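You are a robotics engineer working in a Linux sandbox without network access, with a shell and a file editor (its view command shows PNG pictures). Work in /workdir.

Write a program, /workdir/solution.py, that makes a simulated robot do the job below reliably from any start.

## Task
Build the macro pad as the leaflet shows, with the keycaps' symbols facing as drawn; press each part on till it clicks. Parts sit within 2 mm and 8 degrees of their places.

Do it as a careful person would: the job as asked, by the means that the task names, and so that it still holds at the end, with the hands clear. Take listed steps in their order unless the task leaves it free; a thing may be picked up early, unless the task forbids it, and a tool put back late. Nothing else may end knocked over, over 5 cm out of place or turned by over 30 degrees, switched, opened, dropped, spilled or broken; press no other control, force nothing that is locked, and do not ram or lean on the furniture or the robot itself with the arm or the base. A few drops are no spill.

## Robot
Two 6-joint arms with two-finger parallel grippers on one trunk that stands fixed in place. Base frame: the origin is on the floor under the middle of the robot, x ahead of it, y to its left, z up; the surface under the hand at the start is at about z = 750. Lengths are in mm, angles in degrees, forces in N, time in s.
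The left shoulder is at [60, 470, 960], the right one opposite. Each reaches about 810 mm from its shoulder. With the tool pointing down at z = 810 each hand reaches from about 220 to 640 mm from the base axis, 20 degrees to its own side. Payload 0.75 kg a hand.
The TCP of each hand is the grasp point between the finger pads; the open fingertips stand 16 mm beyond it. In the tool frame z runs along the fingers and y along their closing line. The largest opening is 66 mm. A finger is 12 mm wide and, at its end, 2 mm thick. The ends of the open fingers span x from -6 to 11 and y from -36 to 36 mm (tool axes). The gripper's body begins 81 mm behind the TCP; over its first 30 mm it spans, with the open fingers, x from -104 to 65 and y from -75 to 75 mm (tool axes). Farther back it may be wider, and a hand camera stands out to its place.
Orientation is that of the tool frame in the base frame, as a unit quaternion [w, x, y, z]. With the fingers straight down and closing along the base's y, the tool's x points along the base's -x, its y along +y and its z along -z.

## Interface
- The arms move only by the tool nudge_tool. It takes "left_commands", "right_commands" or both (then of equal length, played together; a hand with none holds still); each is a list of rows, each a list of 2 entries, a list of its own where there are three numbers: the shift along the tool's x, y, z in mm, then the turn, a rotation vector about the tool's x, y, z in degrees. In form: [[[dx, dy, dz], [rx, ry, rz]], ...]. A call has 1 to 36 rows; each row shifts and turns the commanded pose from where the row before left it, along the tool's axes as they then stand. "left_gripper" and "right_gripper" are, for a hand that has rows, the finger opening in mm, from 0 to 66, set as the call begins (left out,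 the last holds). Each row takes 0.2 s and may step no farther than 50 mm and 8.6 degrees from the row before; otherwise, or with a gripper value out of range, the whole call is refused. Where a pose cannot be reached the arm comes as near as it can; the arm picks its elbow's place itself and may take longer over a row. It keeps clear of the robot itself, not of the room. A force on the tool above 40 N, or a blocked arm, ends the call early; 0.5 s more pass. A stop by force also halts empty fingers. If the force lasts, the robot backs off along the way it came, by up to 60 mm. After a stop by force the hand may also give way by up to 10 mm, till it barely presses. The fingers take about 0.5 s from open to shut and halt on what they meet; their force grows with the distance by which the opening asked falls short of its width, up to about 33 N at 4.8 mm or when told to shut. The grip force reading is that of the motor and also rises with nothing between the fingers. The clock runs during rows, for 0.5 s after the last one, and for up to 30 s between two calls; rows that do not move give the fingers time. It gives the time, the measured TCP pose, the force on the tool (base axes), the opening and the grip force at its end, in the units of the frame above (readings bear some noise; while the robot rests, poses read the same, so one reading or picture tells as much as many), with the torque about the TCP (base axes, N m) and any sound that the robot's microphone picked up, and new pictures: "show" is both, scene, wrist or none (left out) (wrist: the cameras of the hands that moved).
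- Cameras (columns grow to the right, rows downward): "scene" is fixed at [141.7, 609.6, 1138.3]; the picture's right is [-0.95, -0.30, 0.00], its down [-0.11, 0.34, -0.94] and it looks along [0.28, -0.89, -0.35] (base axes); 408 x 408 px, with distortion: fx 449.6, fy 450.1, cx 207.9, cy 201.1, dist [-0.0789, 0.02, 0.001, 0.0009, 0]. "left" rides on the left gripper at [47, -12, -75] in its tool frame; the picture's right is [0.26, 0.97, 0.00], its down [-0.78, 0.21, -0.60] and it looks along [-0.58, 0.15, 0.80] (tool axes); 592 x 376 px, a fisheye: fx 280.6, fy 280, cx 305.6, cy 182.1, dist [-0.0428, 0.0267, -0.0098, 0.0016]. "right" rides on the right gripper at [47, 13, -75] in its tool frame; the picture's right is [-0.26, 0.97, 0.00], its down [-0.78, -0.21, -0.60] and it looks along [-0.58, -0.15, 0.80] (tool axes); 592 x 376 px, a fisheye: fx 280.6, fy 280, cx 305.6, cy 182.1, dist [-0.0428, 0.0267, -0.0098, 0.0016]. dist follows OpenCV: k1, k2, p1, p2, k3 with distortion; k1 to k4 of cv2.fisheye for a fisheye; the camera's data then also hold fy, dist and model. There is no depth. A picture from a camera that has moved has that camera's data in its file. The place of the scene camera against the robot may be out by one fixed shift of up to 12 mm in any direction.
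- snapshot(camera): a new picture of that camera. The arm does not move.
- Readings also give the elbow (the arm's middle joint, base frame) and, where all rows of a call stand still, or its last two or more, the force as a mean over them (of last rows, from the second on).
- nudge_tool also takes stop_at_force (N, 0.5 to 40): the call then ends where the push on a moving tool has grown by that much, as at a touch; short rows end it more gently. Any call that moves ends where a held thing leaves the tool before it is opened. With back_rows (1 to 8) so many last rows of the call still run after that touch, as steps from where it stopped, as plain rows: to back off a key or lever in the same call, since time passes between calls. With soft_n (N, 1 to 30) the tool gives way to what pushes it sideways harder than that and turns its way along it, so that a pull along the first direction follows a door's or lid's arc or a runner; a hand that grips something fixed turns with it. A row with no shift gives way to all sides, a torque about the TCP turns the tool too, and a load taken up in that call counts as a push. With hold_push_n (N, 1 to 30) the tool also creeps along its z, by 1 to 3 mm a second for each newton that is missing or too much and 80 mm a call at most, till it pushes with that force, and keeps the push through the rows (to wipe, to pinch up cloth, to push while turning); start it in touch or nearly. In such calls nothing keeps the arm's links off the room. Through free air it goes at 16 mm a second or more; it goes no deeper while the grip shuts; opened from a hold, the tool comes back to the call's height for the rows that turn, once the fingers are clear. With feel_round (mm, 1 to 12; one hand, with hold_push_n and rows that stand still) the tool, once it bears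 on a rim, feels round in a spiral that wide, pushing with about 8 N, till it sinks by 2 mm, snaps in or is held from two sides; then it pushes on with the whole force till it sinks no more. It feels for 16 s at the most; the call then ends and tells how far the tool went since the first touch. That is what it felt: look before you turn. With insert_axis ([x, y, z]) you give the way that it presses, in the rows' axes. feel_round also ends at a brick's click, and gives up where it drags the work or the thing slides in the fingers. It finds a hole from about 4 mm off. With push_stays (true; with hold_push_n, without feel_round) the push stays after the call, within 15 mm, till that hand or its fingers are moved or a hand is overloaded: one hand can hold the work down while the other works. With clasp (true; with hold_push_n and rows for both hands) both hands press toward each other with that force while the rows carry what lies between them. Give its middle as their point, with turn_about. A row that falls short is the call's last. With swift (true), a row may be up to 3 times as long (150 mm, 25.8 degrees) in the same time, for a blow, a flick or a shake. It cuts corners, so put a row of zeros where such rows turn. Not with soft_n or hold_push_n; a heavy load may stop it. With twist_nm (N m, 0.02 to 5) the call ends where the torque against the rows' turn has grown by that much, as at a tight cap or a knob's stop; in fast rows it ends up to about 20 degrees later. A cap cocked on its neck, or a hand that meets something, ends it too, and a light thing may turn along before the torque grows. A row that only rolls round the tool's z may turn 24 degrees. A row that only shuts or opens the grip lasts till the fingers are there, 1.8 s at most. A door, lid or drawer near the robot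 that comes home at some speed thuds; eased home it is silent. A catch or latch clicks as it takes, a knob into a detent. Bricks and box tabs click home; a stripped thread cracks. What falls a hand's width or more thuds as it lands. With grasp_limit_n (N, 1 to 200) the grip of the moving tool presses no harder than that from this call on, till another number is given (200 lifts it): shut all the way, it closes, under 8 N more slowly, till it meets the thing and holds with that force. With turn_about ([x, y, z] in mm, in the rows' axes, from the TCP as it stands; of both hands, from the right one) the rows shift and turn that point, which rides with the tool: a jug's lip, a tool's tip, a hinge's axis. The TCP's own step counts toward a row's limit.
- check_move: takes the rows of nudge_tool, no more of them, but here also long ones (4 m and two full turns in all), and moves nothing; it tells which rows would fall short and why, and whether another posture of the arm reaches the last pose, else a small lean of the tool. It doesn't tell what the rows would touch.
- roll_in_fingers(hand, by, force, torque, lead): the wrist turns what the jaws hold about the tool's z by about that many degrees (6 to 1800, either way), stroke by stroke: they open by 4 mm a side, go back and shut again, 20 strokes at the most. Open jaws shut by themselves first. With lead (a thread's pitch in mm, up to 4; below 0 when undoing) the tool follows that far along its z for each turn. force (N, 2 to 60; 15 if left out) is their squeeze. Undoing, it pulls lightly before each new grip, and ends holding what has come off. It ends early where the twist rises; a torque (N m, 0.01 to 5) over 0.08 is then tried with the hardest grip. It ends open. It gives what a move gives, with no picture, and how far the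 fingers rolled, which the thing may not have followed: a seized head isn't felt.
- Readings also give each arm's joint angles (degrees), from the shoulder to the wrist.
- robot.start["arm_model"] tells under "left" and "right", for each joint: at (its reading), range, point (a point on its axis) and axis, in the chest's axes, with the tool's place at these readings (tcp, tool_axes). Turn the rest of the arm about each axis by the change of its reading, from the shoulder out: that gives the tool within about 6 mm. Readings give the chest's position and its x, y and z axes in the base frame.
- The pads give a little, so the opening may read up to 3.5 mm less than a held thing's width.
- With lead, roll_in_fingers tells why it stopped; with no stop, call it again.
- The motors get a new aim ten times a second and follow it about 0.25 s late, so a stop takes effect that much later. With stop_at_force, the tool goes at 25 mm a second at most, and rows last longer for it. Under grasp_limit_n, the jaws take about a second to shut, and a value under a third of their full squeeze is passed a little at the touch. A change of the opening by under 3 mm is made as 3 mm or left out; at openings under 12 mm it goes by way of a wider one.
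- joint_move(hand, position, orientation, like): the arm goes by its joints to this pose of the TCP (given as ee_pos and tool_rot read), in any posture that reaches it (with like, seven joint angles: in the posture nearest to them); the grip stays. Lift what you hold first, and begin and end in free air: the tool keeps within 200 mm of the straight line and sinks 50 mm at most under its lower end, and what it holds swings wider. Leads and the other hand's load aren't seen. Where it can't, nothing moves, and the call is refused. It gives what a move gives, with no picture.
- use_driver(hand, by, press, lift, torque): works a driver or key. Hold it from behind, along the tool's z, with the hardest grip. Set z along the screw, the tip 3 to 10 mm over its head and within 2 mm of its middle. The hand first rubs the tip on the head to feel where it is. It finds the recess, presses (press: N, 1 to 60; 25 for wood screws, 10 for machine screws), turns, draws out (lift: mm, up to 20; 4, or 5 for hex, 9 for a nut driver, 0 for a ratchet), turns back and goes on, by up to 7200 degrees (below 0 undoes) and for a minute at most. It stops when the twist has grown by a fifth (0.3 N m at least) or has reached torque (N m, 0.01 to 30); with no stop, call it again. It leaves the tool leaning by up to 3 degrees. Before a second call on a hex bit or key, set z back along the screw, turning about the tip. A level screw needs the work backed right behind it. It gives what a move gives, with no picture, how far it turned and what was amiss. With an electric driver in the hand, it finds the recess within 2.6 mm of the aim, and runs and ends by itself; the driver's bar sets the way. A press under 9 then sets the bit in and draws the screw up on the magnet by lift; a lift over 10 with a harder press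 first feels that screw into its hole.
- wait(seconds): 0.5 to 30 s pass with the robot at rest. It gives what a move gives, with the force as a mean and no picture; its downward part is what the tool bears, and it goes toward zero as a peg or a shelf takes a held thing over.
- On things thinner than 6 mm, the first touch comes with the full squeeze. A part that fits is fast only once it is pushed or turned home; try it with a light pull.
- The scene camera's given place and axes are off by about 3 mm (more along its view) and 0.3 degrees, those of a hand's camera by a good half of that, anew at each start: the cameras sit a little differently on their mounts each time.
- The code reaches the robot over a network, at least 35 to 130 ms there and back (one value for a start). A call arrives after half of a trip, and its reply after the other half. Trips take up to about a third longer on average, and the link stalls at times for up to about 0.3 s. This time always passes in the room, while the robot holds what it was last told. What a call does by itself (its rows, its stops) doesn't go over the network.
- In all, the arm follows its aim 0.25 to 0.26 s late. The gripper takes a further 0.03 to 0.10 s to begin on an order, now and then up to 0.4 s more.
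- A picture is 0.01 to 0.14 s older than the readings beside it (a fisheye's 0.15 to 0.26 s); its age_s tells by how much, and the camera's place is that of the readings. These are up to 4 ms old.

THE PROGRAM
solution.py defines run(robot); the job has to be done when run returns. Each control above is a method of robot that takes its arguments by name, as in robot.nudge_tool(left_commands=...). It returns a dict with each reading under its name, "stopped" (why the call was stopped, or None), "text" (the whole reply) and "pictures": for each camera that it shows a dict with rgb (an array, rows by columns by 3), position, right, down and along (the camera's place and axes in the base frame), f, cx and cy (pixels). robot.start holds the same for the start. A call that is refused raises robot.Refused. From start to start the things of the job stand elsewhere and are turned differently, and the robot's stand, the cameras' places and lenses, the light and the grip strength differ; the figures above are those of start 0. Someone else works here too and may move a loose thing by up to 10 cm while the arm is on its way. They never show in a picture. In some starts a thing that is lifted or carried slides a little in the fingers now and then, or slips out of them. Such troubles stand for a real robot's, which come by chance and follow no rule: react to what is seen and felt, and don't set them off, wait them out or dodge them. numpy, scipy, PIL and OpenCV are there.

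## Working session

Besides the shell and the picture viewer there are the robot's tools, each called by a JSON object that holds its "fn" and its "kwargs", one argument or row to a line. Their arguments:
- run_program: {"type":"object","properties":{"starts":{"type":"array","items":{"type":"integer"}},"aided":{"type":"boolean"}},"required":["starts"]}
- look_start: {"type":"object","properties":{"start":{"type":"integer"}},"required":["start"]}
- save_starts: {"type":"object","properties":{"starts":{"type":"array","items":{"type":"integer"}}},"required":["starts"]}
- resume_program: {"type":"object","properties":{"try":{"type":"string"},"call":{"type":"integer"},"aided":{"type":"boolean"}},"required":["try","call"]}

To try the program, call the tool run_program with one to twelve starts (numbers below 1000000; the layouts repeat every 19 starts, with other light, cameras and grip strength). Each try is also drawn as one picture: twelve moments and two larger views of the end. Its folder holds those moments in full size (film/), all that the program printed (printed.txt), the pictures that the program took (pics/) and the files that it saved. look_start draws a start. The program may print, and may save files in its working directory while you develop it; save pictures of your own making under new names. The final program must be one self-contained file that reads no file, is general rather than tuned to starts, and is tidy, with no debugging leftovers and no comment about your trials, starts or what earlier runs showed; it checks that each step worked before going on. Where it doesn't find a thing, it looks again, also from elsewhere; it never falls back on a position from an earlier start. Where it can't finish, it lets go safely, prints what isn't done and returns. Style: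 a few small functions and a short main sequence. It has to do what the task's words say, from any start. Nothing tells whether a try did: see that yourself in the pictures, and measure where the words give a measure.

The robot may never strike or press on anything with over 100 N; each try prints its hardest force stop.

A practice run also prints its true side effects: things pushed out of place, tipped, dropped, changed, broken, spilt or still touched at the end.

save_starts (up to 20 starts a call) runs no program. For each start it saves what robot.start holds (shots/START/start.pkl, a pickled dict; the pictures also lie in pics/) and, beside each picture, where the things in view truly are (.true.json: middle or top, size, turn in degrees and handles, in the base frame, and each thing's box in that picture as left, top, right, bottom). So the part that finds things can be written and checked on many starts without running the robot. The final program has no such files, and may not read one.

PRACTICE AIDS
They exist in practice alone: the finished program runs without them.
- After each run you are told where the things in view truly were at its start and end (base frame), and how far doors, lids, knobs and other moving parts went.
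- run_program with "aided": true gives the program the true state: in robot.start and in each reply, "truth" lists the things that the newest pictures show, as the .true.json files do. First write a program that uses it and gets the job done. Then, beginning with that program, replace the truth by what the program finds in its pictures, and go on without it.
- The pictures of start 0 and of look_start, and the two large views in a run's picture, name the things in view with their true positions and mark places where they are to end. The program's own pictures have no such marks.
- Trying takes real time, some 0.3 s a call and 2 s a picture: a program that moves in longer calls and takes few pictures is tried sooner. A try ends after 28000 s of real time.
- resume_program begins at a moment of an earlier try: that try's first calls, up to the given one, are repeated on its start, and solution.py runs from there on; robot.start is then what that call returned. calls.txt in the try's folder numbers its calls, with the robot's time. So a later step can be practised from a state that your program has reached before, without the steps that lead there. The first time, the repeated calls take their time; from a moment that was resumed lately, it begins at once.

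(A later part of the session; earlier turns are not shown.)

{"fn": "run_program", "kwargs": {
  "starts": [0],
  "aided": true
}}

```text
start 0: the program ran to its end; ended at 203 s after 188 calls; force stops 0; side effects: none; picture: runs/015_start0/film.png
truly, at the start (base frame, mm): key switch middle [435.0, 125.0, 768.0], turned -90.0 degrees; key switch middle [435.0, 90.0, 768.0], turned -90.0 degrees; key switch middle [435.0, 55.0, 768.0], turned -90.0 degrees; key switch middle [435.0, 20.0, 768.0], turned -90.0 degrees; key switch middle [375.0, 125.0, 768.0], turned -90.0 degrees; key switch middle [375.0, 90.0, 768.0], turned -90.0 degrees; key switch middle [375.0, 55.0, 768.0], turned -90.0 degrees; key switch middle [375.0, 20.0, 768.0], turned -90.0 degrees; red keycap middle [387.0, -301.0, 764.0], turned -90.0 degrees; orange keycap middle [447.0, -203.0, 764.0], turned -90.0 degrees; yellow keycap middle [327.0, -252.0, 764.0], turned -90.0 degrees; green keycap middle [447.0, -301.0, 764.0], turned -90.0 degrees; teal keycap middle [447.0, -252.0, 764.0], turned -90.0 degrees; blue keycap middle [327.0, -203.0, 764.0], turned -90.0 degrees; purple keycap middle [387.0, -252.0, 764.0], turned -90.0 degrees; white keycap middle [387.0, -203.0, 764.0], turned -90.0 degrees
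truly, at the end (base frame, mm): key switch middle [397.0, -34.0, 782.0], turned -89.0 degrees; key switch middle [395.0, -50.0, 778.0], turned -88.0 degrees; key switch middle [396.0, -69.0, 778.0], turned -90.0 degrees; key switch middle [396.0, -89.0, 778.0], turned -89.0 degrees; key switch middle [371.0, 127.0, 768.0], turned -90.0 degrees; key switch middle [371.0, 92.0, 768.0], turned -90.0 degrees; key switch middle [372.0, 57.0, 768.0], turned -90.0 degrees; key switch middle [372.0, 22.0, 768.0], turned -90.0 degrees; red keycap middle [386.0, -300.0, 764.0], turned -90.0 degrees; orange keycap middle [446.0, -201.0, 764.0], turned -90.0 degrees; yellow keycap middle [326.0, -251.0, 764.0], turned -90.0 degrees; green keycap middle [446.0, -299.0, 764.0], turned -90.0 degrees; teal keycap middle [446.0, -250.0, 764.0], turned -90.0 degrees; blue keycap middle [326.0, -202.0, 764.0], turned -90.0 degrees; purple keycap middle [386.0, -251.0, 764.0], turned -90.0 degrees; white keycap middle [386.0, -202.0, 764.0], turned -90.0 degrees
.38  6.24  1.7   2.38 -0.44] [2.5, -2.2, 3.1] 14.4
7 [-0.75  2.3   5.95  1.44  2.42 -0.54] [1.7, -1.1, 9.5] 14.4
10 [-0.8   2.34  5.95  1.26  2.59 -0.51] [5.4, -6.3, 10.4] 14.4
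15 [-1.17  2.57  5.45  1.35  2.81 -0.65] [2.7, -4.0, 14.7] 14.4
20 [-2.42  3.67  3.24  1.66  2.93 -0.86] [4.7, -5.0, 21.2] 14.0
25 [-2.47  3.72  3.15  1.5   3.08 -0.9 ] [3.4, -4.0, 28.1] 14.0
30 [-2.37  3.62  3.05  1.5   3.08 -0.9 ] [8.0, -8.3, 35.1] 14.0
  look 0.34 714 [ 7.36 -0.2   3.94 -0.22  2.69  3.92]
  inhand 0.92 63 [401.37 -52.02 773.06   2.07  -4.82  -0.79] truth ('key switch', [396.0, -51.0, 781.0], -90.0, 7, [771.0, 791.0])
  look 0.44 805 [ 7.87 -1.13  3.52  0.35  2.7   2.8 ]
('key switch', [396.0, -50.0, 778.0], -88.0, 0, [769.0, 787.0])
0.8933333333333333 [ 0.3   4.86  4.59  1.8  -0.09  0.83]
===== 0 8 (-1.3, 0)
  look 0.88 304 [ 6.97  0.24  1.97 -0.93  2.46  3.71]
  settle 12 [[-2.0, 0.4, -15.9], [1.5, 0.3, -2.2], [1.3, -1.4, 1.3], [-1.0, -0.2, 1.0], [-1.0, -0.1, 1.0], [-0.1, 0.5, 0.9], [0.6, -0.1, 1.0], [1.8, -0.9, 1.7], [3.5, -1.7, 1.8], [-0.3, 1.0, -2.6], [-1.1, 2.6, -3.8], [-0.1, 2.2, -2.0], [-0.2, -1.0, -0.2]]
tip [ 0.2  -2.03  8.22]
opening 14.4 33.2
  look 0.79 233 [ 6.81  0.61  1.99 -0.91  2.34  3.91]
  inhand 0.94 62 [434.48 125.78 759.72   1.56   3.72   0.99] truth ('key switch', [431.0, 127.0, 769.0], -89.0, 2, [760.0, 778.0])
  look 0.37 770 [ 7.92  1.43  2.02 -1.47  3.75  4.54]
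  inhand 0.89 62 [402.05 -36.5  782.79   1.95   4.6    1.23] truth ('key switch', [398.0, -37.0, 792.0], -90.0, 2, [783.0, 801.0])
  settle 6 [[-2.6, -1.4, -8.7], [-1.6, -1.1, -2.9], [-3.1, -1.6, -2.2], [-4.0, -1.4, -0.4], [-4.4, -1.3, 0.1], [-4.7, -1.8, 0.4], [-4.6, -2.1, 0.6]]
hover [3.28 2.09 5.58 3.   3.31 1.89] [-0.4, 7.9, 4.8] 14.4
4 [2.23 2.44 5.17 3.16 3.33 1.37] [-4.0, 3.2, 3.2] 14.4
7 [2.32 2.34 5.07 3.14 3.44 1.76] [0.6, -0.6, 7.6] 14.4
10 [2.32 2.28 4.98 2.98 3.44 1.76] [5.6, -5.3, 10.7] 14.4
15 [2.27 2.38 4.78 2.97 3.59 1.71] [2.3, -3.8, 14.9] 14.4
20 [2.17 2.43 4.79 2.82 3.59 1.71] [1.7, -1.9, 20.1] 14.4
25 [1.91 2.82 4.7  2.81 3.84 1.97] [-2.0, 0.5, 24.9] 14.4
30 [0.77 5.09 1.26 3.3  4.52 1.94] [4.0, -4.7, 29.2] 14.4
  look 0.37 781 [ 7.82  2.25  2.12 -1.87  3.42  4.98]
  inhand 0.95 60 [402.5  -33.22 771.26   1.42  -0.62   2.09] truth ('key switch', [397.0, -34.0, 782.0], -89.0, 0, [773.0, 791.0])
  look 0.38 861 [ 7.96  1.99  1.96 -1.73  3.73  4.76]
('key switch', [397.0, -34.0, 782.0], -89.0, 0, [773.0, 791.0])
0.9024390243902439 [1.41 4.25 4.53 0.49 1.54 1.76]
```

```bash
cd /workdir; head -n -30 $(ls -d runs/* | tail -1)/printed.txt | cut -c1-330
```

```text
mount 0.92 [ 0.62  1.13 -2.69 -0.04  0.09 -0.08]
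===== 3 7 (0, 0)
  look 0.86 707 [ 2.26  1.72  2.32 -0.82  2.29  3.95]
  settle 3 [[0.7, -2.6, -15.8], [0.3, 0.3, -1.7], [0.6, 0.5, -0.6], [0.0, 0.9, 0.3]]
tip [-0.05 -3.95  6.69]
opening 14.0 33.1
  look 0.84 587 [ 2.94  1.85  2.35 -0.98  2.42  3.96]
  inhand 0.82 65 [435.52  19.67 759.42   0.42   8.3   -0.05] truth ('key switch', [437.0, 20.0, 771.0], -92.0, 9, [760.0, 781.0])
  settle 13 [[-1.7, 2.3, 0.1], [-1.6, 2.2, 0.4], [0.8, 0.2, 3.5], [1.3, -0.4, 3.5], [2.4, -1.9, 3.4], [1.9, -1.8, 0.3], [-3.5, 1.3, -4.3], [-2.8, 1.4, -3.1], [-0.4, -0.7, 1.5], [-0.4, -0.8, 1.6], [0.1, -1.2, 2.0], [2.0, -1.0, 2.4], [1.0, 0.5, -0.8], [0.4, 1.1, -2.0]]
tip [-0.29 -4.35  9.34]
opening 12.9 33.3
  look 0.86 556 [ 2.71  1.75  2.24 -0.95  2.41  4.02]
  inhand 0.82 56 [434.67  19.74 758.95  -1.34   1.17  -0.52] truth ('key switch', [435.0, 20.0, 768.0], -91.0, 0, [759.0, 777.0])
  look 0.92 363 [ 1.61  1.7   2.48 -0.94  2.37  3.53]
  inhand 0.87 55 [397.8  -94.36 780.98  -0.88   1.56  -1.56] truth ('key switch', [399.0, -95.0, 790.0], -91.0, 0, [781.0, 799.0])
  settle 13 [[3.1, -0.8, -7.0], [-0.1, 1.2, -1.2], [-0.3, 1.2, -1.2], [0.9, -0.1, 3.7], [0.8, 0.0, 4.3], [1.6, -1.4, 3.9], [-1.0, -2.7, -0.7], [-4.8, -0.7, -3.1], [-2.6, -1.0, 1.5], [-2.5, -1.0, 1.4], [-1.0, -0.1, 1.4], [6.3, 3.9, 1.3], [6.5, 2.2, 1.3], [-1.4, -2.4, -3.2]]
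hover [ 3.02  0.13 13.18 -0.94  1.29 -0.98] [-6.1, 9.1, -0.9] 12.9
4 [ 2.05  1.61 11.16 -0.48  1.46 -1.03] [-4.5, 6.3, 3.0] 12.9
7 [ 0.06  4.21  4.74  0.03  1.94 -1.24] [-4.7, 5.7, 4.6] 12.9
10 [ 0.62  2.88  4.86 -0.31  1.81 -1.04] [-3.1, 4.9, 13.6] 12.9
15 [ 0.63  2.48  4.67 -0.56  2.03 -1.1 ] [-6.6, 10.3, 18.7] 12.9
20 [ 0.63  2.38  4.57 -0.56  2.03 -1.1 ] [-1.5, 3.2, 23.8] 12.9
25 [ 0.5   2.41  4.47 -0.48  2.11 -1.12] [5.1, -5.0, 29.2] 12.9
30 [ 0.57  2.38  4.07 -0.56  2.15 -1.3 ] [1.6, -2.5, 34.3] 12.9
  look 0.85 412 [ 2.85  0.33  2.85 -0.78  2.67  3.85]
  inhand 0.95 55 [402.76 -93.82 772.39   0.6    0.95  -0.4 ] truth ('key switch', [402.0, -93.0, 782.0], -90.0, 2, [773.0, 791.0])
  look 0.78 488 [ 2.44 -0.28  3.03 -0.54  2.33  3.69]
('key switch', [400.0, -94.0, 778.0], -90.0, 0, [769.0, 787.0])
0.975 [ 0.31 -0.22  4.72  0.61 -0.53 -0.19]
===== 2 8 (0.8, 0)
  look 0.66 491 [ 2.34  2.03  3.52 -1.86  1.4   4.25]
  settle 13 [[0.5, -3.2, -16.9], [0.7, 0.1, -1.3], [1.0, 1.8, -0.6], [-0.7, 0.6, 0.1], [-1.0, 0.3, 0.1], [-1.0, 0.3, 0.1], [-0.6, 0.0, 1.1], [0.6, -1.0, 2.4], [1.4, -1.7, 2.8], [2.5, -2.5, 1.8], [-0.5, 0.3, -1.4], [-0.6, 0.7, -1.8], [-1.2, 1.5, -2.4], [-0.3, 0.3, 0.7]]
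tip [-0.17 -2.84  6.93]
opening 14.4 33.4
  look 0.63 371 [ 3.04  1.77  3.14 -1.59  1.61  4.41]
  inhand 0.89 64 [435.24  55.19 758.87  -0.65   1.09   0.52] truth ('key switch', [435.0, 56.0, 769.0], -90.0, 4, [760.0, 779.0])
  look 0.82 500 [ 3.33 -0.66  3.3  -0.23  2.44  3.72]
  inhand 0.98 62 [398.73 -77.7  782.32   0.25   6.73  -0.65] truth ('key switch', [399.0, -76.0, 791.0], -91.0, 4, [782.0, 801.0])
  settle 13 [[2.7, 1.7, -8.3], [-0.9, 3.0, -3.3], [-0.2, 1.1, 0.7], [-0.2, 1.0, 0.6], [0.6, -0.5, 0.9], [0.7, -0.5, 0.9], [1.7, -1.5, 0.5], [-2.1, -1.9, -4.1], [-2.2, -0.8, -0.8], [-0.5, 1.4, -1.1], [-0.7, 1.2, 0.7], [-0.8, 1.3, 0.7], [0.1, -0.5, 0.8], [2.2, -0.2, 1.5]]
hover [-2.36  0.22  4.69 -1.41  5.96 -0.26] [0.5, -1.4, -1.5] 14.4
4 [-2.86  0.01  4.5  -1.43  5.98 -0.18] [-1.7, 2.7, 3.8] 14.4
7 [-2.88  0.09  4.5  -1.51  6.01 -0.36] [-1.6, 1.3, 6.8] 14.4
10 [-2.93  0.19  4.5  -1.49  6.15 -0.48] [-0.6, -1.9, 6.6] 14.4
15 [-2.93  0.14  4.42 -1.67  6.17 -0.4 ] [1.6, -2.6, 14.4] 14.4
20 [-2.95  0.16  4.31 -1.59  6.25 -0.42] [1.9, -2.5, 18.7] 14.4
25 [-3.2   0.36  4.31 -1.59  6.36 -0.62] [-2.9, 1.8, 24.0] 14.4
30 [-3.18  0.34  4.22 -1.67  6.32 -0.45] [-2.6, 2.4, 30.3] 14.4
  look 0.7 513 [ 4.04 -0.62  3.22 -0.18  2.57  3.63]
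  inhand 0.94 62 [398.53 -75.73 772.52  -0.55   5.42  -0.62] truth ('key switch', [398.0, -73.0, 782.0], -91.0, 5, [772.0, 791.0])
  look 0.68 583 [ 3.94 -1.13  3.04 -0.18  2.58  3.73]
('key switch', [399.0, -74.0, 778.0], -90.0, 0, [769.0, 787.0])
0.9545454545454546 [-0.61 -0.38  3.96  0.71  3.03 -0.12]
===== 1 7 (0, 0.8)
  look 0.82 356 [ 3.8   1.45  1.8  -1.32  2.25  4.05]
  settle 7 [[-1.1, -0.1, -19.2], [1.2, -2.1, 0.5], [0.4, -0.2, 0.2], [0.4, -0.0, 0.2], [-0.4, 0.3, 0.2], [-0.5, 0.2, 0.2], [-0.5, 0.5, 0.2], [-0.2, 1.0, 0.3]]
tip [ 0.26 -3.96  6.69]
opening 14.4 33.4
  look 0.79 285 [ 3.93  1.37  1.71 -1.1   2.38  4.27]
  inhand 0.89 65 [434.3   91.34 758.66   1.79   3.05  -0.73] truth ('key switch', [434.0, 91.0, 769.0], -91.0, 2, [759.0, 778.0])
  look 0.71 640 [ 5.42 -1.64  3.18 -0.22  2.45  3.39]
  inhand 0.95 65 [402.81 -58.24 784.32   2.44   2.64  -1.69] truth ('key switch', [400.0, -56.0, 793.0], -91.0, 3, [783.0, 802.0])
  settle 13 [[-2.0, 2.2, -10.3], [-2.4, 3.1, -4.3], [0.5, 0.7, 2.7], [0.5, 0.7, 2.9], [0.6, 0.6, 2.9], [1.8, -1.7, 2.8], [2.9, -3.9, 1.6], [-2.1, -2.3, -1.4], [-3.3, -1.9, -2.6], [-2.8, 1.7, -4.2], [-3.0, 1.9, -1.5], [-1.9, -0.3, 0.1], [-0.9, -1.2, 0.1], [-0.6, -1.3, 0.1]]
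hover [-0.55  2.2   6.25  1.44  2.47 -0.39] [-6.1, 9.3, 3.1] 14.4
4 [-0.83  2.38  6.24  1.7   2.38 -0.44] [2.5, -2.2, 3.1] 14.4
7 [-0.75  2.3   5.95  1.44  2.42 -0.54] [1.7, -1.1, 9.5] 14.4
10 [-0.8   2.34  5.95  1.26  2.59 -0.51] [5.4, -6.3, 10.4] 14.4
15 [-1.17  2.57  5.45  1.35  2.81 -0.65] [2.7, -4.0, 14.7] 14.4
20 [-2.42  3.67  3.24  1.66  2.93 -0.86] [4.7, -5.0, 21.2] 14.0
```

```bash
cd /workdir && ls && wc -l core.py solution.py && cat core.py
```

```text
P1.pkl
W0.pkl
W1.pkl
__pycache__
an1.py
an2.py
ba0.py
ba1.py
core.py
crop.py
edge.py
fba.pkl
fba.py
g1.py
g2.py
lib.py
mont.py
montage.py
o1.py
pics
plot.py
reach.py
runs
shots
solution.py
start0
t1.py
t2.py
t3.py
t4.py
v
vis.py
  289 core.py
   52 solution.py
  341 total
import cv2
import numpy as np
from numpy.linalg import inv, norm
from scipy.spatial import ConvexHull
from scipy.spatial.transform import Rotation
np.set_printoptions(suppress=True, precision=2, linewidth=200)
cv2.setNumThreads(1)

def rot(v): return cv2.Rodrigues(np.radians(np.asarray(v, float)))[0]
def rvec(R): return np.degrees(Rotation.from_matrix(R).as_rotvec())
def pose(p=(0, 0, 0), R=np.eye(3)):
    M = np.eye(4); M[:3, :3] = R; M[:3, 3] = p
    return M
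def twist(v): return pose(v[:3], rot(v[3:]))
def untwist(M): return np.r_[M[:3, 3], rvec(M[:3, :3])]
def apply(M, P): return np.asarray(P, float) @ M[:3, :3].T + M[:3, 3]
def shifted(M, d): return pose(M[:3, 3] + d, M[:3, :3])
def gap(A, B): return np.r_[A[:3, 3] - B[:3, 3], rvec(A[:3, :3] @ B[:3, :3].T)]
def nudged(M, v): return pose(M[:3, 3] + v[:3], rot(v[3:]) @ M[:3, :3])
UP = np.array([0., 0, 1])
DOWN = np.diag([-1., 1, -1])
def side(h, tilt):
    sg = 1 if h == 'right' else -1
    return rot([sg * tilt, 0, 0]) @ rot([0, 0, -90 * sg]) @ DOWN

def ring(a, b, z, r=0., at=(0, 0)):
    out = []
    for k, (sx, sy) in enumerate([(1, 1), (-1, 1), (-1, -1), (1, -1)]):
        for t in np.radians(90 * k + np.linspace(0, 90, 4 if r else 1)):
            out.append([at[0] + sx * (a / 2 - r) + r * np.cos(t), at[1] + sy * (b / 2 - r) + r * np.sin(t), z])
    return np.array(out)
def circle(d, z, at=(0, 0), n=24):
    t = np.arange(n) * 2 * np.pi / n
    return np.c_[at[0] + d / 2 * np.cos(t), at[1] + d / 2 * np.sin(t), np.full(n, z)]
def polygon(pts, z): return np.c_[np.array(pts, float), np.full(len(pts), z)]

class Shape:
    def __init__(s, solid, marks=(), outline=True):
        s.solid, s.outline = np.vstack(solid), outline
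        s.planes = np.unique(ConvexHull(s.solid).equations.round(4), axis=0)
        s.marks = np.array([(a, b) for m in marks for a, b in zip(m, np.roll(m, -1, 0))]).reshape(-1, 2, 3)
        s.middle = (s.solid.max(0) + s.solid.min(0)) / 2
        s.radius = norm(s.solid - s.middle, axis=1).max()
    def edges(s, eye):
        if not s.outline: return s.marks
        d = s.solid - eye
        w = (s.middle - eye) / norm(s.middle - eye)
        a = np.cross(w, [1, .1, .01]); b = np.cross(w, a)
        flat = np.c_[d @ a, d @ b] / (d @ w)[:, None] * 1000
        h = s.solid[cv2.convexHull(flat.astype(np.float32), returnPoints=False).ravel()]
        return np.vstack([s.marks, np.stack([h, np.roll(h, -1, 0)], 1)])
    def hides(s, eye, P, margin):
        a = s.planes[:, :3] @ eye + s.planes[:, 3] - margin
        b = (P - eye) @ s.planes[:, :3].T
        t = -a / np.where(np.abs(b) < 1e-9, 1e-9, b)
        return np.where(b < 0, t, 0).max(1).clip(0) < np.where(b >= 0, t, 1).min(1).clip(None, 1)

class Thing:
    def __init__(s, name, shape, at=None, margin=.7):
        s.name, s.shape, s.at, s.margin = name, shape, at, margin

HOLES = [(x, 23.5 + 19.05 * (1.5 - k)) for x in (6, -37) for k in range(4)]
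SLOT = (42, 23.5)
SHAFTS = [(22, -47), (-29, -47)]
PAD = Shape([ring(114, 150, -1.5, 5.7), ring(114, 150, -15, 5.7)],
            [ring(114, 150, 0, 5.7), ring(3.8, 13.1, 0, at=SLOT)] + [ring(14.45, 14.45, 0, at=h) for h in HOLES], False)
SWITCH = Shape([ring(15.4, 15.4, 7.9), ring(15.4, 15.4, 9.3), ring(11.75, 11.75, 14.6)], [ring(6.4, 6.4, 14.6)])
def cap(*symbol):
    return Shape([ring(17.8, 17.8, 0, 2.2), ring(17.8, 17.8, 4.8, 2.2), ring(14.5, 14.5, 11.7, 2.2)], [polygon(np.array(p)[:, :2], 11.7) for p in symbol])
def arrows(s): return [[(3.77, s * y), (-3.77, s * y), (0, s * (y - 4.27))] for y in (4.27, 0)]
a, b = 3.5, .84
CAPS = dict(red=cap(circle(6.64, 0, n=16)), orange=cap(ring(6.06, 6.06, 0)),
            yellow=cap(*[ring(6.1, 1.84, 0, at=(0, y)) for y in (1.75, -1.75)]),
            green=cap([(3.3, 2.64), (-3.3, 2.64), (0, -4.23)]), teal=cap(*arrows(-1)), blue=cap(*arrows(1)),
            purple=cap(ring(2.15, 7.54, 0)),
            white=cap([(a, b), (b, b), (b, a), (-b, a), (-b, b), (-a, b), (-a, -b), (-b, -b), (-b, -a), (b, -a), (b, -b), (a, -b)]))
def knob(d, h): return Shape([circle(d, 0), circle(d, h - .7), circle(d - 1.4, h)])
GOLD, SILVER = knob(18.8, 17), knob(28.7, 17.4)
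DISPLAY = Shape([ring(14.8, 45, 0), ring(14.8, 45, -10)], [ring(11.9, 40, 0)])
WEDGE = np.array([[-1.35, 0, 16.3], [8, 0, 16.4], [-1.35, 3, 16.3], [8, 3, 16.6], [-27, 7, -56], [-27, 30, -56], [19, 5, -38], [19.3, 25.5, -38]])
KNUCKLE = np.array([[x, y, z] for x, z in [(-27, -80), (-27, -56), (19, -36), (28, -42), (33, -54), (30, -80)] for y in (4.5, 40)])
FINGER_EDGES = np.array([[[-24.93, 6.41, -49.7], [-1.35, -.1, 16.3]], [[-1.35, -.1, 16.3], [8, 0, 16.4]], [[8.07, 3, 16.6], [18.1, 23.08, -32.3]]])
FINGERS = [[Shape([p * [1, s, 1]]) for p in (WEDGE, KNUCKLE)] for s in (1, -1)]
def jaw_shape(opening):
    E = FINGER_EDGES + [0, opening / 2, 0]
    E = np.vstack([E, E * [1, -1, 1]])
    sh = Shape([E.reshape(-1, 3)], outline=False); sh.marks = E
    return sh

class View:
    def __init__(s, pic, at):
        s.pic, s.at, s.rgb = pic, at, pic['rgb']
        s.f, s.c, s.k = np.array([pic['f'], pic['fy']]), np.array([pic['cx'], pic['cy']]), pic['dist']
        im = np.sqrt(s.rgb.astype(np.float32) + 4) * 16
        y = im.mean(2, keepdims=True)
        s.img = cv2.GaussianBlur(y + 2 * (im - y), (0, 0), .7)
    def bend(s, t):
        u = t * t
        return 1 + u * (s.k[0] + u * (s.k[1] + u * (s.k[2] + u * s.k[3])))
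    def project(s, P):
        P = apply(inv(s.at), P)
        r = np.hypot(P[..., :1], P[..., 1:2]) + 1e-9
        t = np.arctan2(r, P[..., 2:])
        return s.c + s.f * P[..., :2] * t * s.bend(t) / r
    def inside(s, uv):
        return (uv > 4).all(-1) & (uv < np.array(s.rgb.shape[1::-1]) - 5).all(-1) & (norm(uv - s.c, axis=-1) < 270)
    def samples(s, things, others):
        eye = s.at[:3, 3]; out = []
        for t in things:
            m = apply(t.at, t.shape.middle) - eye
            if norm(m) > 300 or m @ s.at[:3, 2] < .4 * norm(m) - t.shape.radius: continue
            E = apply(t.at, t.shape.edges(apply(inv(t.at), eye)))
            uv = s.project(E)
            L = norm(uv[:, 1] - uv[:, 0], axis=1)
            n = np.maximum(L // 2.5, L > 1.2).astype(int)
            k = np.repeat(np.arange(len(E)), n)
            f = (np.arange(n.sum()) - np.repeat(np.cumsum(n) - n, n) + .5) / n[k]
            D = E[k, 1] - E[k, 0]
            P = E[k, 0] + D * f[:, None]
            ok = s.inside(s.project(P))
            for o in things + others:
                c = apply(o.at, o.shape.middle) - eye
                if o is not t and ok.any() and norm(c / norm(c) - m / norm(m)) < 1.3 * ((o.shape.radius + 2) / norm(c) + t.shape.radius / norm(m)):
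                    Mi = inv(o.at)
                    ok[ok] = ~o.shape.hides(apply(Mi, eye), apply(Mi, P[ok]), o.margin)
            out.append(np.hstack([P[ok], D[ok] / norm(D[ok], axis=1)[:, None]]))
        out = np.vstack(out + [np.zeros((0, 6))])
        return out[:, :3], out[:, 3:]
    def seek(s, uv, nor, reach):
        tan = nor[:, ::-1] * [1, -1]
        d = np.arange(-reach - 1.5, reach + 1.6, .5)
        prof = 0
        for o in (-1, 0, 1):
            g = (uv[:, None] + o * tan[:, None] + d[None, :, None] * nor[:, None]).astype(np.float32)
            prof = prof + cv2.remap(s.img, g, None, cv2.INTER_LINEAR) / 3
        g = norm(prof[:, 2:] - prof[:, :-2], axis=2); d = d[2:-2]
        m = g[:, 1:-1]
        score = np.where((m >= g[:, :-2]) & (m > g[:, 2:]), np.minimum(m, 25) ** .7 * np.exp(-.5 * (d / (.6 * reach)) ** 2), 0)
        i, k = np.arange(len(uv)), score.argmax(1)
        a, b, c = g[i, k], g[i, k + 1], g[i, k + 2]
        off = d[k] + np.clip(.25 * (a - c) / np.minimum(a - 2 * b + c, -1e-6), -.5, .5)
        return off, np.where((score[i, k] > 0) & (b > 3), np.minimum(b / 12, 1), 0)
    def align(s, things, others, frame, sigma, reaches=(10, 7, 5, 3, 2)):
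        """world shift D of things; returns D, share of edges matched, count"""
        x = np.zeros(6); prior = np.diag(1 / np.array(sigma, float) ** 2); Fi = inv(frame)
        move = lambda x: frame @ twist(x) @ Fi
        for reach in reaches:
            D = move(x)
            P, A = s.samples([Thing(t.name, t.shape, D @ t.at, t.margin) for t in things], others)
            if len(P) < 8: return np.eye(4), 0, 0
            uv = s.project(P)
            nor = (s.project(P + .1 * A) - uv)[:, ::-1] * [1, -1]
            nor /= norm(nor, axis=1)[:, None] + 1e-9
            off, w = s.seek(uv, nor, reach)
            P = apply(inv(D), P)
            miss = lambda x: ((s.project(apply(move(x), P)) - uv) * nor).sum(1) - off
            r = miss(x)
            J = np.array([(miss(x + .01 * e) - r) / .01 for e in np.eye(6)]).T
            for _ in range(4):
                c = w ** 2 / (1 + (r / (reach / 4)) ** 2) / (.5 + reach / 5) ** 2
                step = -np.linalg.solve(J.T @ (J * c[:, None]) + prior, J.T @ (c * r) + prior @ x)
                x, r = x + step, r + J @ step
        s.last = s.project(apply(move(x), P)); s.H = J.T @ (J * c[:, None]) + prior
        return move(x), np.mean((np.abs(r) < .7) & (w > 0)), len(r)
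    def draw(s, name, things, others=(), sc=2):
        im = cv2.resize((255 * (s.rgb[:, :, ::-1] / 255.) ** .7).astype(np.uint8), None, fx=sc, fy=sc, interpolation=cv2.INTER_CUBIC)
        for u in s.project(s.samples(list(things), list(others))[0]):
            cv2.circle(im, tuple(np.round(((u + .5) * sc - .5) * 16).astype(int).tolist()), 9, (0, 255, 0), -1, cv2.LINE_AA, 4)
        cv2.imwrite(name, im[::-1, ::-1])

J6 = [0, 1, 3, 4, 5, 6]
class Chain:
    def __init__(s, m):
        s.at, s.range = np.array(m['at'])[J6], np.array(m['range'])[J6]
        s.points = np.array(m['point'])[J6] + [0, 0, 960]
        s.axes = np.array(m['axis'])[J6]; s.axes /= norm(s.axes, axis=1)[:, None]
        s.tool = pose(np.array(m['tcp']) + [0, 0, 960], Rotation.from_matrix(np.array(m['tool_axes']).T).as_matrix())
    def forward(s, q):
        A, W, P = np.eye(4), [], []
        for axis, point, turn in zip(s.axes, s.points, q - s.at):
            W.append(A[:3, :3] @ axis); P.append(apply(A, point))
            R = rot(axis * turn); A = A @ pose(point - R @ point, R)
        A = A @ s.tool
        return A, np.vstack([np.radians(np.cross(W, A[:3, 3] - P)).T, np.transpose(W)])
    def inverse(s, X, q):
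        for _ in range(60):
            A, J = s.forward(q); e = gap(X, A)
            if np.abs(e).max() < 1e-3: return q, True
            d = np.linalg.solve(J.T @ J + 1e-4 * np.eye(6), J.T @ e)
            q = q + d * min(1, 15 / np.abs(d).max()); q[2] = max(q[2], 2)
        return q, False

def nominal_mount(h):
    s = 1 if h == 'right' else -1
    R = np.array([[-.257 * s, .966, 0], [-.777, -.206 * s, -.596], [-.576, -.153 * s, .803]]).T
    return pose([47, 12.5 * s, -75.3], Rotation.from_matrix(R).as_matrix())
STIFF = np.array([80, 80, 80, 40, 20, 20]) * 2.8
LOG = []
class Hand:
    def __init__(s, robot, side, start=None):
        s.robot, s.side, s.reply = robot, side, robot.start
        s.chain = Chain((start or robot.start)['arm_model'][side])
        s.aim = s.read(); s.mount = nominal_mount(side); s.error = np.zeros(6)
        s.lag = np.array([[.12, .4, .2, .05, .1, .05], [-.12, -1.0, -.3, -.05, -.1, -.05]])
    def get(s, k): return s.reply[s.side + '_' + k]
    def read(s): return pose(s.get('ee_pos'), Rotation.from_quat(np.roll(s.get('tool_rot'), -1)).as_matrix())
    def true(s): return nudged(s.read(), s.error)
    def joints(s, X=None):
        q = np.array(s.get('joint angles'))[J6]
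        return s.chain.inverse(s.read() if X is None else X, q)[0]
    def play(s, aims, grip=None, show='none', **k):
        rows = []
        for X in aims:
            d = untwist(inv(s.aim) @ X); rows.append([d[:3].tolist(), d[3:].tolist()]); s.aim = X
        k[s.side + '_commands'] = rows
        if grip is not None: k[s.side + '_gripper'] = grip
        s.reply = s.robot.nudge_tool(show=show, **k)
        LOG.append(dict(h=s.side, C=s.aim, rep=s.reply, n=len(rows)))
        if s.reply['stopped']:
            print('STOPPED', s.reply['stopped']); s.aim = s.read()
        for l in s.reply['text'].split('\n'):
            if not l.startswith(('left_', 'right_', 'clock', 'chest', 'left joints', 'right joints')): print('   TEXT', l[:300])
        return s.reply
    def to_read(s, X): return pose(X[:3, 3] - s.error[:3], rot(s.error[3:]).T @ X[:3, :3])
    def go(s, X, step=30, still=1, raw=False, **k):
        d = gap(X if raw else s.to_read(X), s.aim)
        n = int(max(1, np.ceil(norm(d[:3]) / step), np.ceil(norm(d[3:]) / 7)))
        aims = [nudged(s.aim, d * min(i / n, 1)) for i in range(1, n + still + 1)]
        while len(aims) > 36:
            s.play(aims[:30]); aims = aims[30:]
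        return s.play(aims, **k)
    def settle(s, X, tol=(.4, .4, .8), point=(0, 0, 16), tries=14, **k):
        R = s.to_read(X); tol = np.broadcast_to(tol, 3)
        extra, last, log = np.zeros(3), np.zeros(3), []
        for n in range(tries):
            miss = apply(R, point) - apply(s.read(), point); turn = gap(R, s.read())[3:]
            log.append(np.round(miss, 1).tolist())
            if (np.abs(miss) < tol).all(): break
            stuck = (miss * last > 0) & (np.abs(miss) > .7 * np.abs(last))
            extra = np.where(stuck, np.minimum(extra + .5, [1.2, 1.2, 3]), 0)
            step = np.where(np.abs(miss) > .6 * tol, .85 * miss + np.sign(miss) * extra, 0)
            aim = nudged(s.aim, np.r_[step, .6 * turn * (norm(turn) > 1)])
            aim[:3, 3] += apply(s.aim, point) + step - apply(aim, point)
            if norm(aim[:3, 3] - R[:3, 3]) > 25: break
            s.go(aim, step=3, still=0, raw=True, **k); last = miss
        print('  settle', len(log) - 1, log)
    def fingers(s, X):
        return [Thing('finger', f, X @ pose([0, sg * s.get('opening') / 2, 0]), .5) for parts, sg in zip(FINGERS, (1, -1)) for f in parts]
    def calibrate(s, pic):
        v = View(pic, nominal_mount(s.side))
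        D, q, n = v.align([Thing('jaws', jaw_shape(s.get('opening')), np.eye(4))], [], pose(v.at[:3, 3]), (1.5, 1.5, 1.5, .12, .12, .12), (24, 16, 10, 6, 4, 3, 2))
        s.mount = inv(D) @ v.at; print('mount', round(q, 2), gap(s.mount, v.at))
    def look(s, things, held=(), reaches=(10, 7, 5, 3, 2), sigma=(4, 4, 4, 2, 2, 2)):
        s.shot = s.robot.snapshot(camera=s.side); pic = s.shot['pictures'][s.side]
        X = s.true(); v = View(pic, X @ s.mount)
        v.blockers = s.fingers(X) + [Thing(t.name, t.shape, X @ g, 1.5) for t, g in held]
        D, q, n = v.align(things, v.blockers, pose(apply(X, [0, 0, 30])), sigma, reaches)
        v.at = inv(D) @ v.at; X = inv(D) @ X
        for b in v.blockers: b.at = inv(D) @ b.at
        s.error = gap(X, s.read()); v.q = q
        LOG.append(dict(h=s.side, pic=pic, W=v.at, open=s.get('opening'), X=s.read(), q=q, things={t.name: t.at for t in things}))
        print('  look', round(q, 2), n, s.error)
        return v
    def force_aim(s, F, X=None):
        q = s.joints(X); J = s.chain.forward(q)[1]
        return s.chain.forward(q + s.lag.mean(0) + np.degrees(np.degrees(J[:3]).T @ F / 1000 / STIFF))[0]

def world0():
    W = dict(pad=Thing('pad', PAD, pose([395, -90, 775.8])))
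    for i in range(8): W[f's{i}'] = Thing(f's{i}', SWITCH, pose([435 - 60 * (i // 4), 125.3 - 35 * (i % 4), 759]))
    for k, v in dict(orange=[447,-203],white=[387,-203],blue=[327,-203],teal=[447,-252],purple=[387,-252],yellow=[327,-252],red=[387,-301],green=[447,-301]).items():
        W[k] = Thing(k, CAPS[k], pose(v + [758]))
    W['gold'] = Thing('gold', GOLD, pose([310.2, 59.7, 758])); W['silver'] = Thing('silver', SILVER, pose([310.2, 114.8, 758]))
    W['display'] = Thing('display', DISPLAY, pose([297, -70, 774.3]))
    return W

def truth(h, p):
    t = min(h.shot['truth'], key=lambda t: norm(np.array(t['centre']) - p))
    return t['name'], t['centre'], t['yaw'], t['tilt'], t['foot_top_z']
def at(p, R, tip=(-1.35, 0, 16.3)): return pose(np.array(p) - R @ tip, R)
def inhand(h, v, t, G, z, sigma=(.3, 1, 1, 4, 10, 2)):
    X = h.true(); best = None
    for roll in (0, -10, 10):
        F = X @ G @ pose([0, 0, z]); F[:3, 3] -= X[:3, 1] * ((F[:3, 3] - X[:3, 3]) @ X[:3, 1])
        t.at = F @ twist([0, 0, 0, 0, roll, 0]) @ pose([0, 0, -z])
        D, q, n = v.align([t], v.blockers[:4], F, sigma, (5, 3, 2))
        if best is None or q > best[0] + .05: best = q, n, D @ t.at
    t.at = best[2]; print('  inhand', round(best[0], 2), best[1], untwist(t.at), 'truth', truth(h, t.at[:3, 3] + [0, 0, 9]))
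    return inv(X) @ t.at
```

```bash
cd /workdir && cat solution.py && ls runs && ls shots/0 shots/0/pics
```

```text
import sys,pickle
sys.path.insert(0,'/workdir')
from core import *
def pick(l,W,k,depth,S):
    s=W[k];p=s.at[:3,3].copy()
    l.go(at(p+[0,0,45],S),grip=24)
    l.go(at(p+[0,-3,20],S),step=10)
    v=l.look(list(W.values()))
    D,q,n=v.align([s],v.blockers,s.at,(2,2,.1,.1,.1,2),(5,3,2));p=(D@s.at)[:3,3].copy();s.at=pose(p)
    del W[k]
    for t in range(3):
        l.settle(at(p+[0,-3,depth],S),tol=(.25,1,.7))
        print('tip',apply(l.true(),[-1.35,0,16.3])-p)
        s.at=pose(p);G=inv(l.true())@s.at
        l.play([l.aim]*3,grip=0);print('opening',l.get('opening'),l.get('finger_force'))
        v=l.look(list(W.values()),[(s,G)]);G=inhand(l,v,s,G,8.6)
        if abs(rvec(s.at[:3,:3])[1])<6: break
        l.play([l.aim]*2,grip=22)
    l.go(shifted(l.true(),[0,0,35]),step=8)
    return s,G
def run(robot):
  try:
    r=Hand(robot,'right');l=Hand(robot,'left');W=world0()
    l.error=np.array([2.5,1.5,2.6,-1,2.3,3.9])
    r.go(pose([300,-280,970],DOWN))
    S=side('left',30)
    l.go(pose([400,60,900],S))
    l.go(pose([400,60,840],S),grip=40,still=3,show='wrist');l.calibrate(l.reply['pictures']['left'])
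    for i,(k,depth,off) in enumerate([(3,7,(0,0)),(2,8,(.8,0)),(1,7,(0,.8)),(0,8,(-1.3,0))]):
        print('=====',k,depth,off)
        s,G=pick(l,W,f's{k}',depth,S)
        seat=W['pad'].at@pose([*HOLES[3-i],-8])
        def over(z): return at(seat[:3,3]+[*off,z+3],S,apply(G,[0,0,3]))
        l.go(over(25));l.go(over(11),step=5)
        v=l.look(list(W.values()),[(s,G)]);G=inhand(l,v,s,G,8.6)
        v.draw(f'a{i}.png',[s]+list(W.values()),v.blockers[:4])
        foot=apply(G,[0,0,3])
        l.settle(over(6.2),point=foot,tol=(.3,.3,.7))
        def rep(t): print(t,untwist(inv(seat)@l.true()@G@pose([0,0,3]))-[0,0,3,0,0,0],l.get('contact_force'),l.get('opening'))
        rep('hover');X=l.read()
        for F in (4,7,10,15,20,25,30):
            l.go(l.force_aim(np.array([0,0,-F]),pose([*X[:2,3],l.read()[2,3]],X[:3,:3])),raw=True,step=5,still=0);rep(F)
        v=l.look(list(W.values()),[(s,G)]);G=inhand(l,v,s,G,8.6)
        v.draw(f'b{i}.png',[s]+list(W.values()),v.blockers[:4])
        l.go(l.force_aim(np.zeros(3)),raw=True)
        l.play([l.aim]*3,grip=24)
        l.go(shifted(l.true(),[0,0,25]),step=8)
        v=l.look(list(W.values()));print(truth(l,seat[:3,3]+[0,0,9]))
        D,q,n=v.align([s],v.blockers,s.at,(1,1,1,3,3,3),(5,3,2));s.at=D@s.at;print(q,untwist(inv(seat)@s.at))
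        v.draw(f'c{i}.png',[s]+list(W.values()),v.blockers[:4]);W[s.name]=s
  finally:
    pickle.dump(LOG,open('log.pkl','wb'))
002_start1
003_start0
004_start0
005_start0
006_start0
007_start0
008_start0
009_start0
010_start0
011_start0
012_start0
013_start0
013_start5
014_start0
015_start0
shots/0:
pics
start.pkl

shots/0/pics:
000_left.json
000_left.png
000_left.true.json
000_right.json
000_right.png
000_right.true.json
000_scene.json
000_scene.png
000_scene.true.json
```

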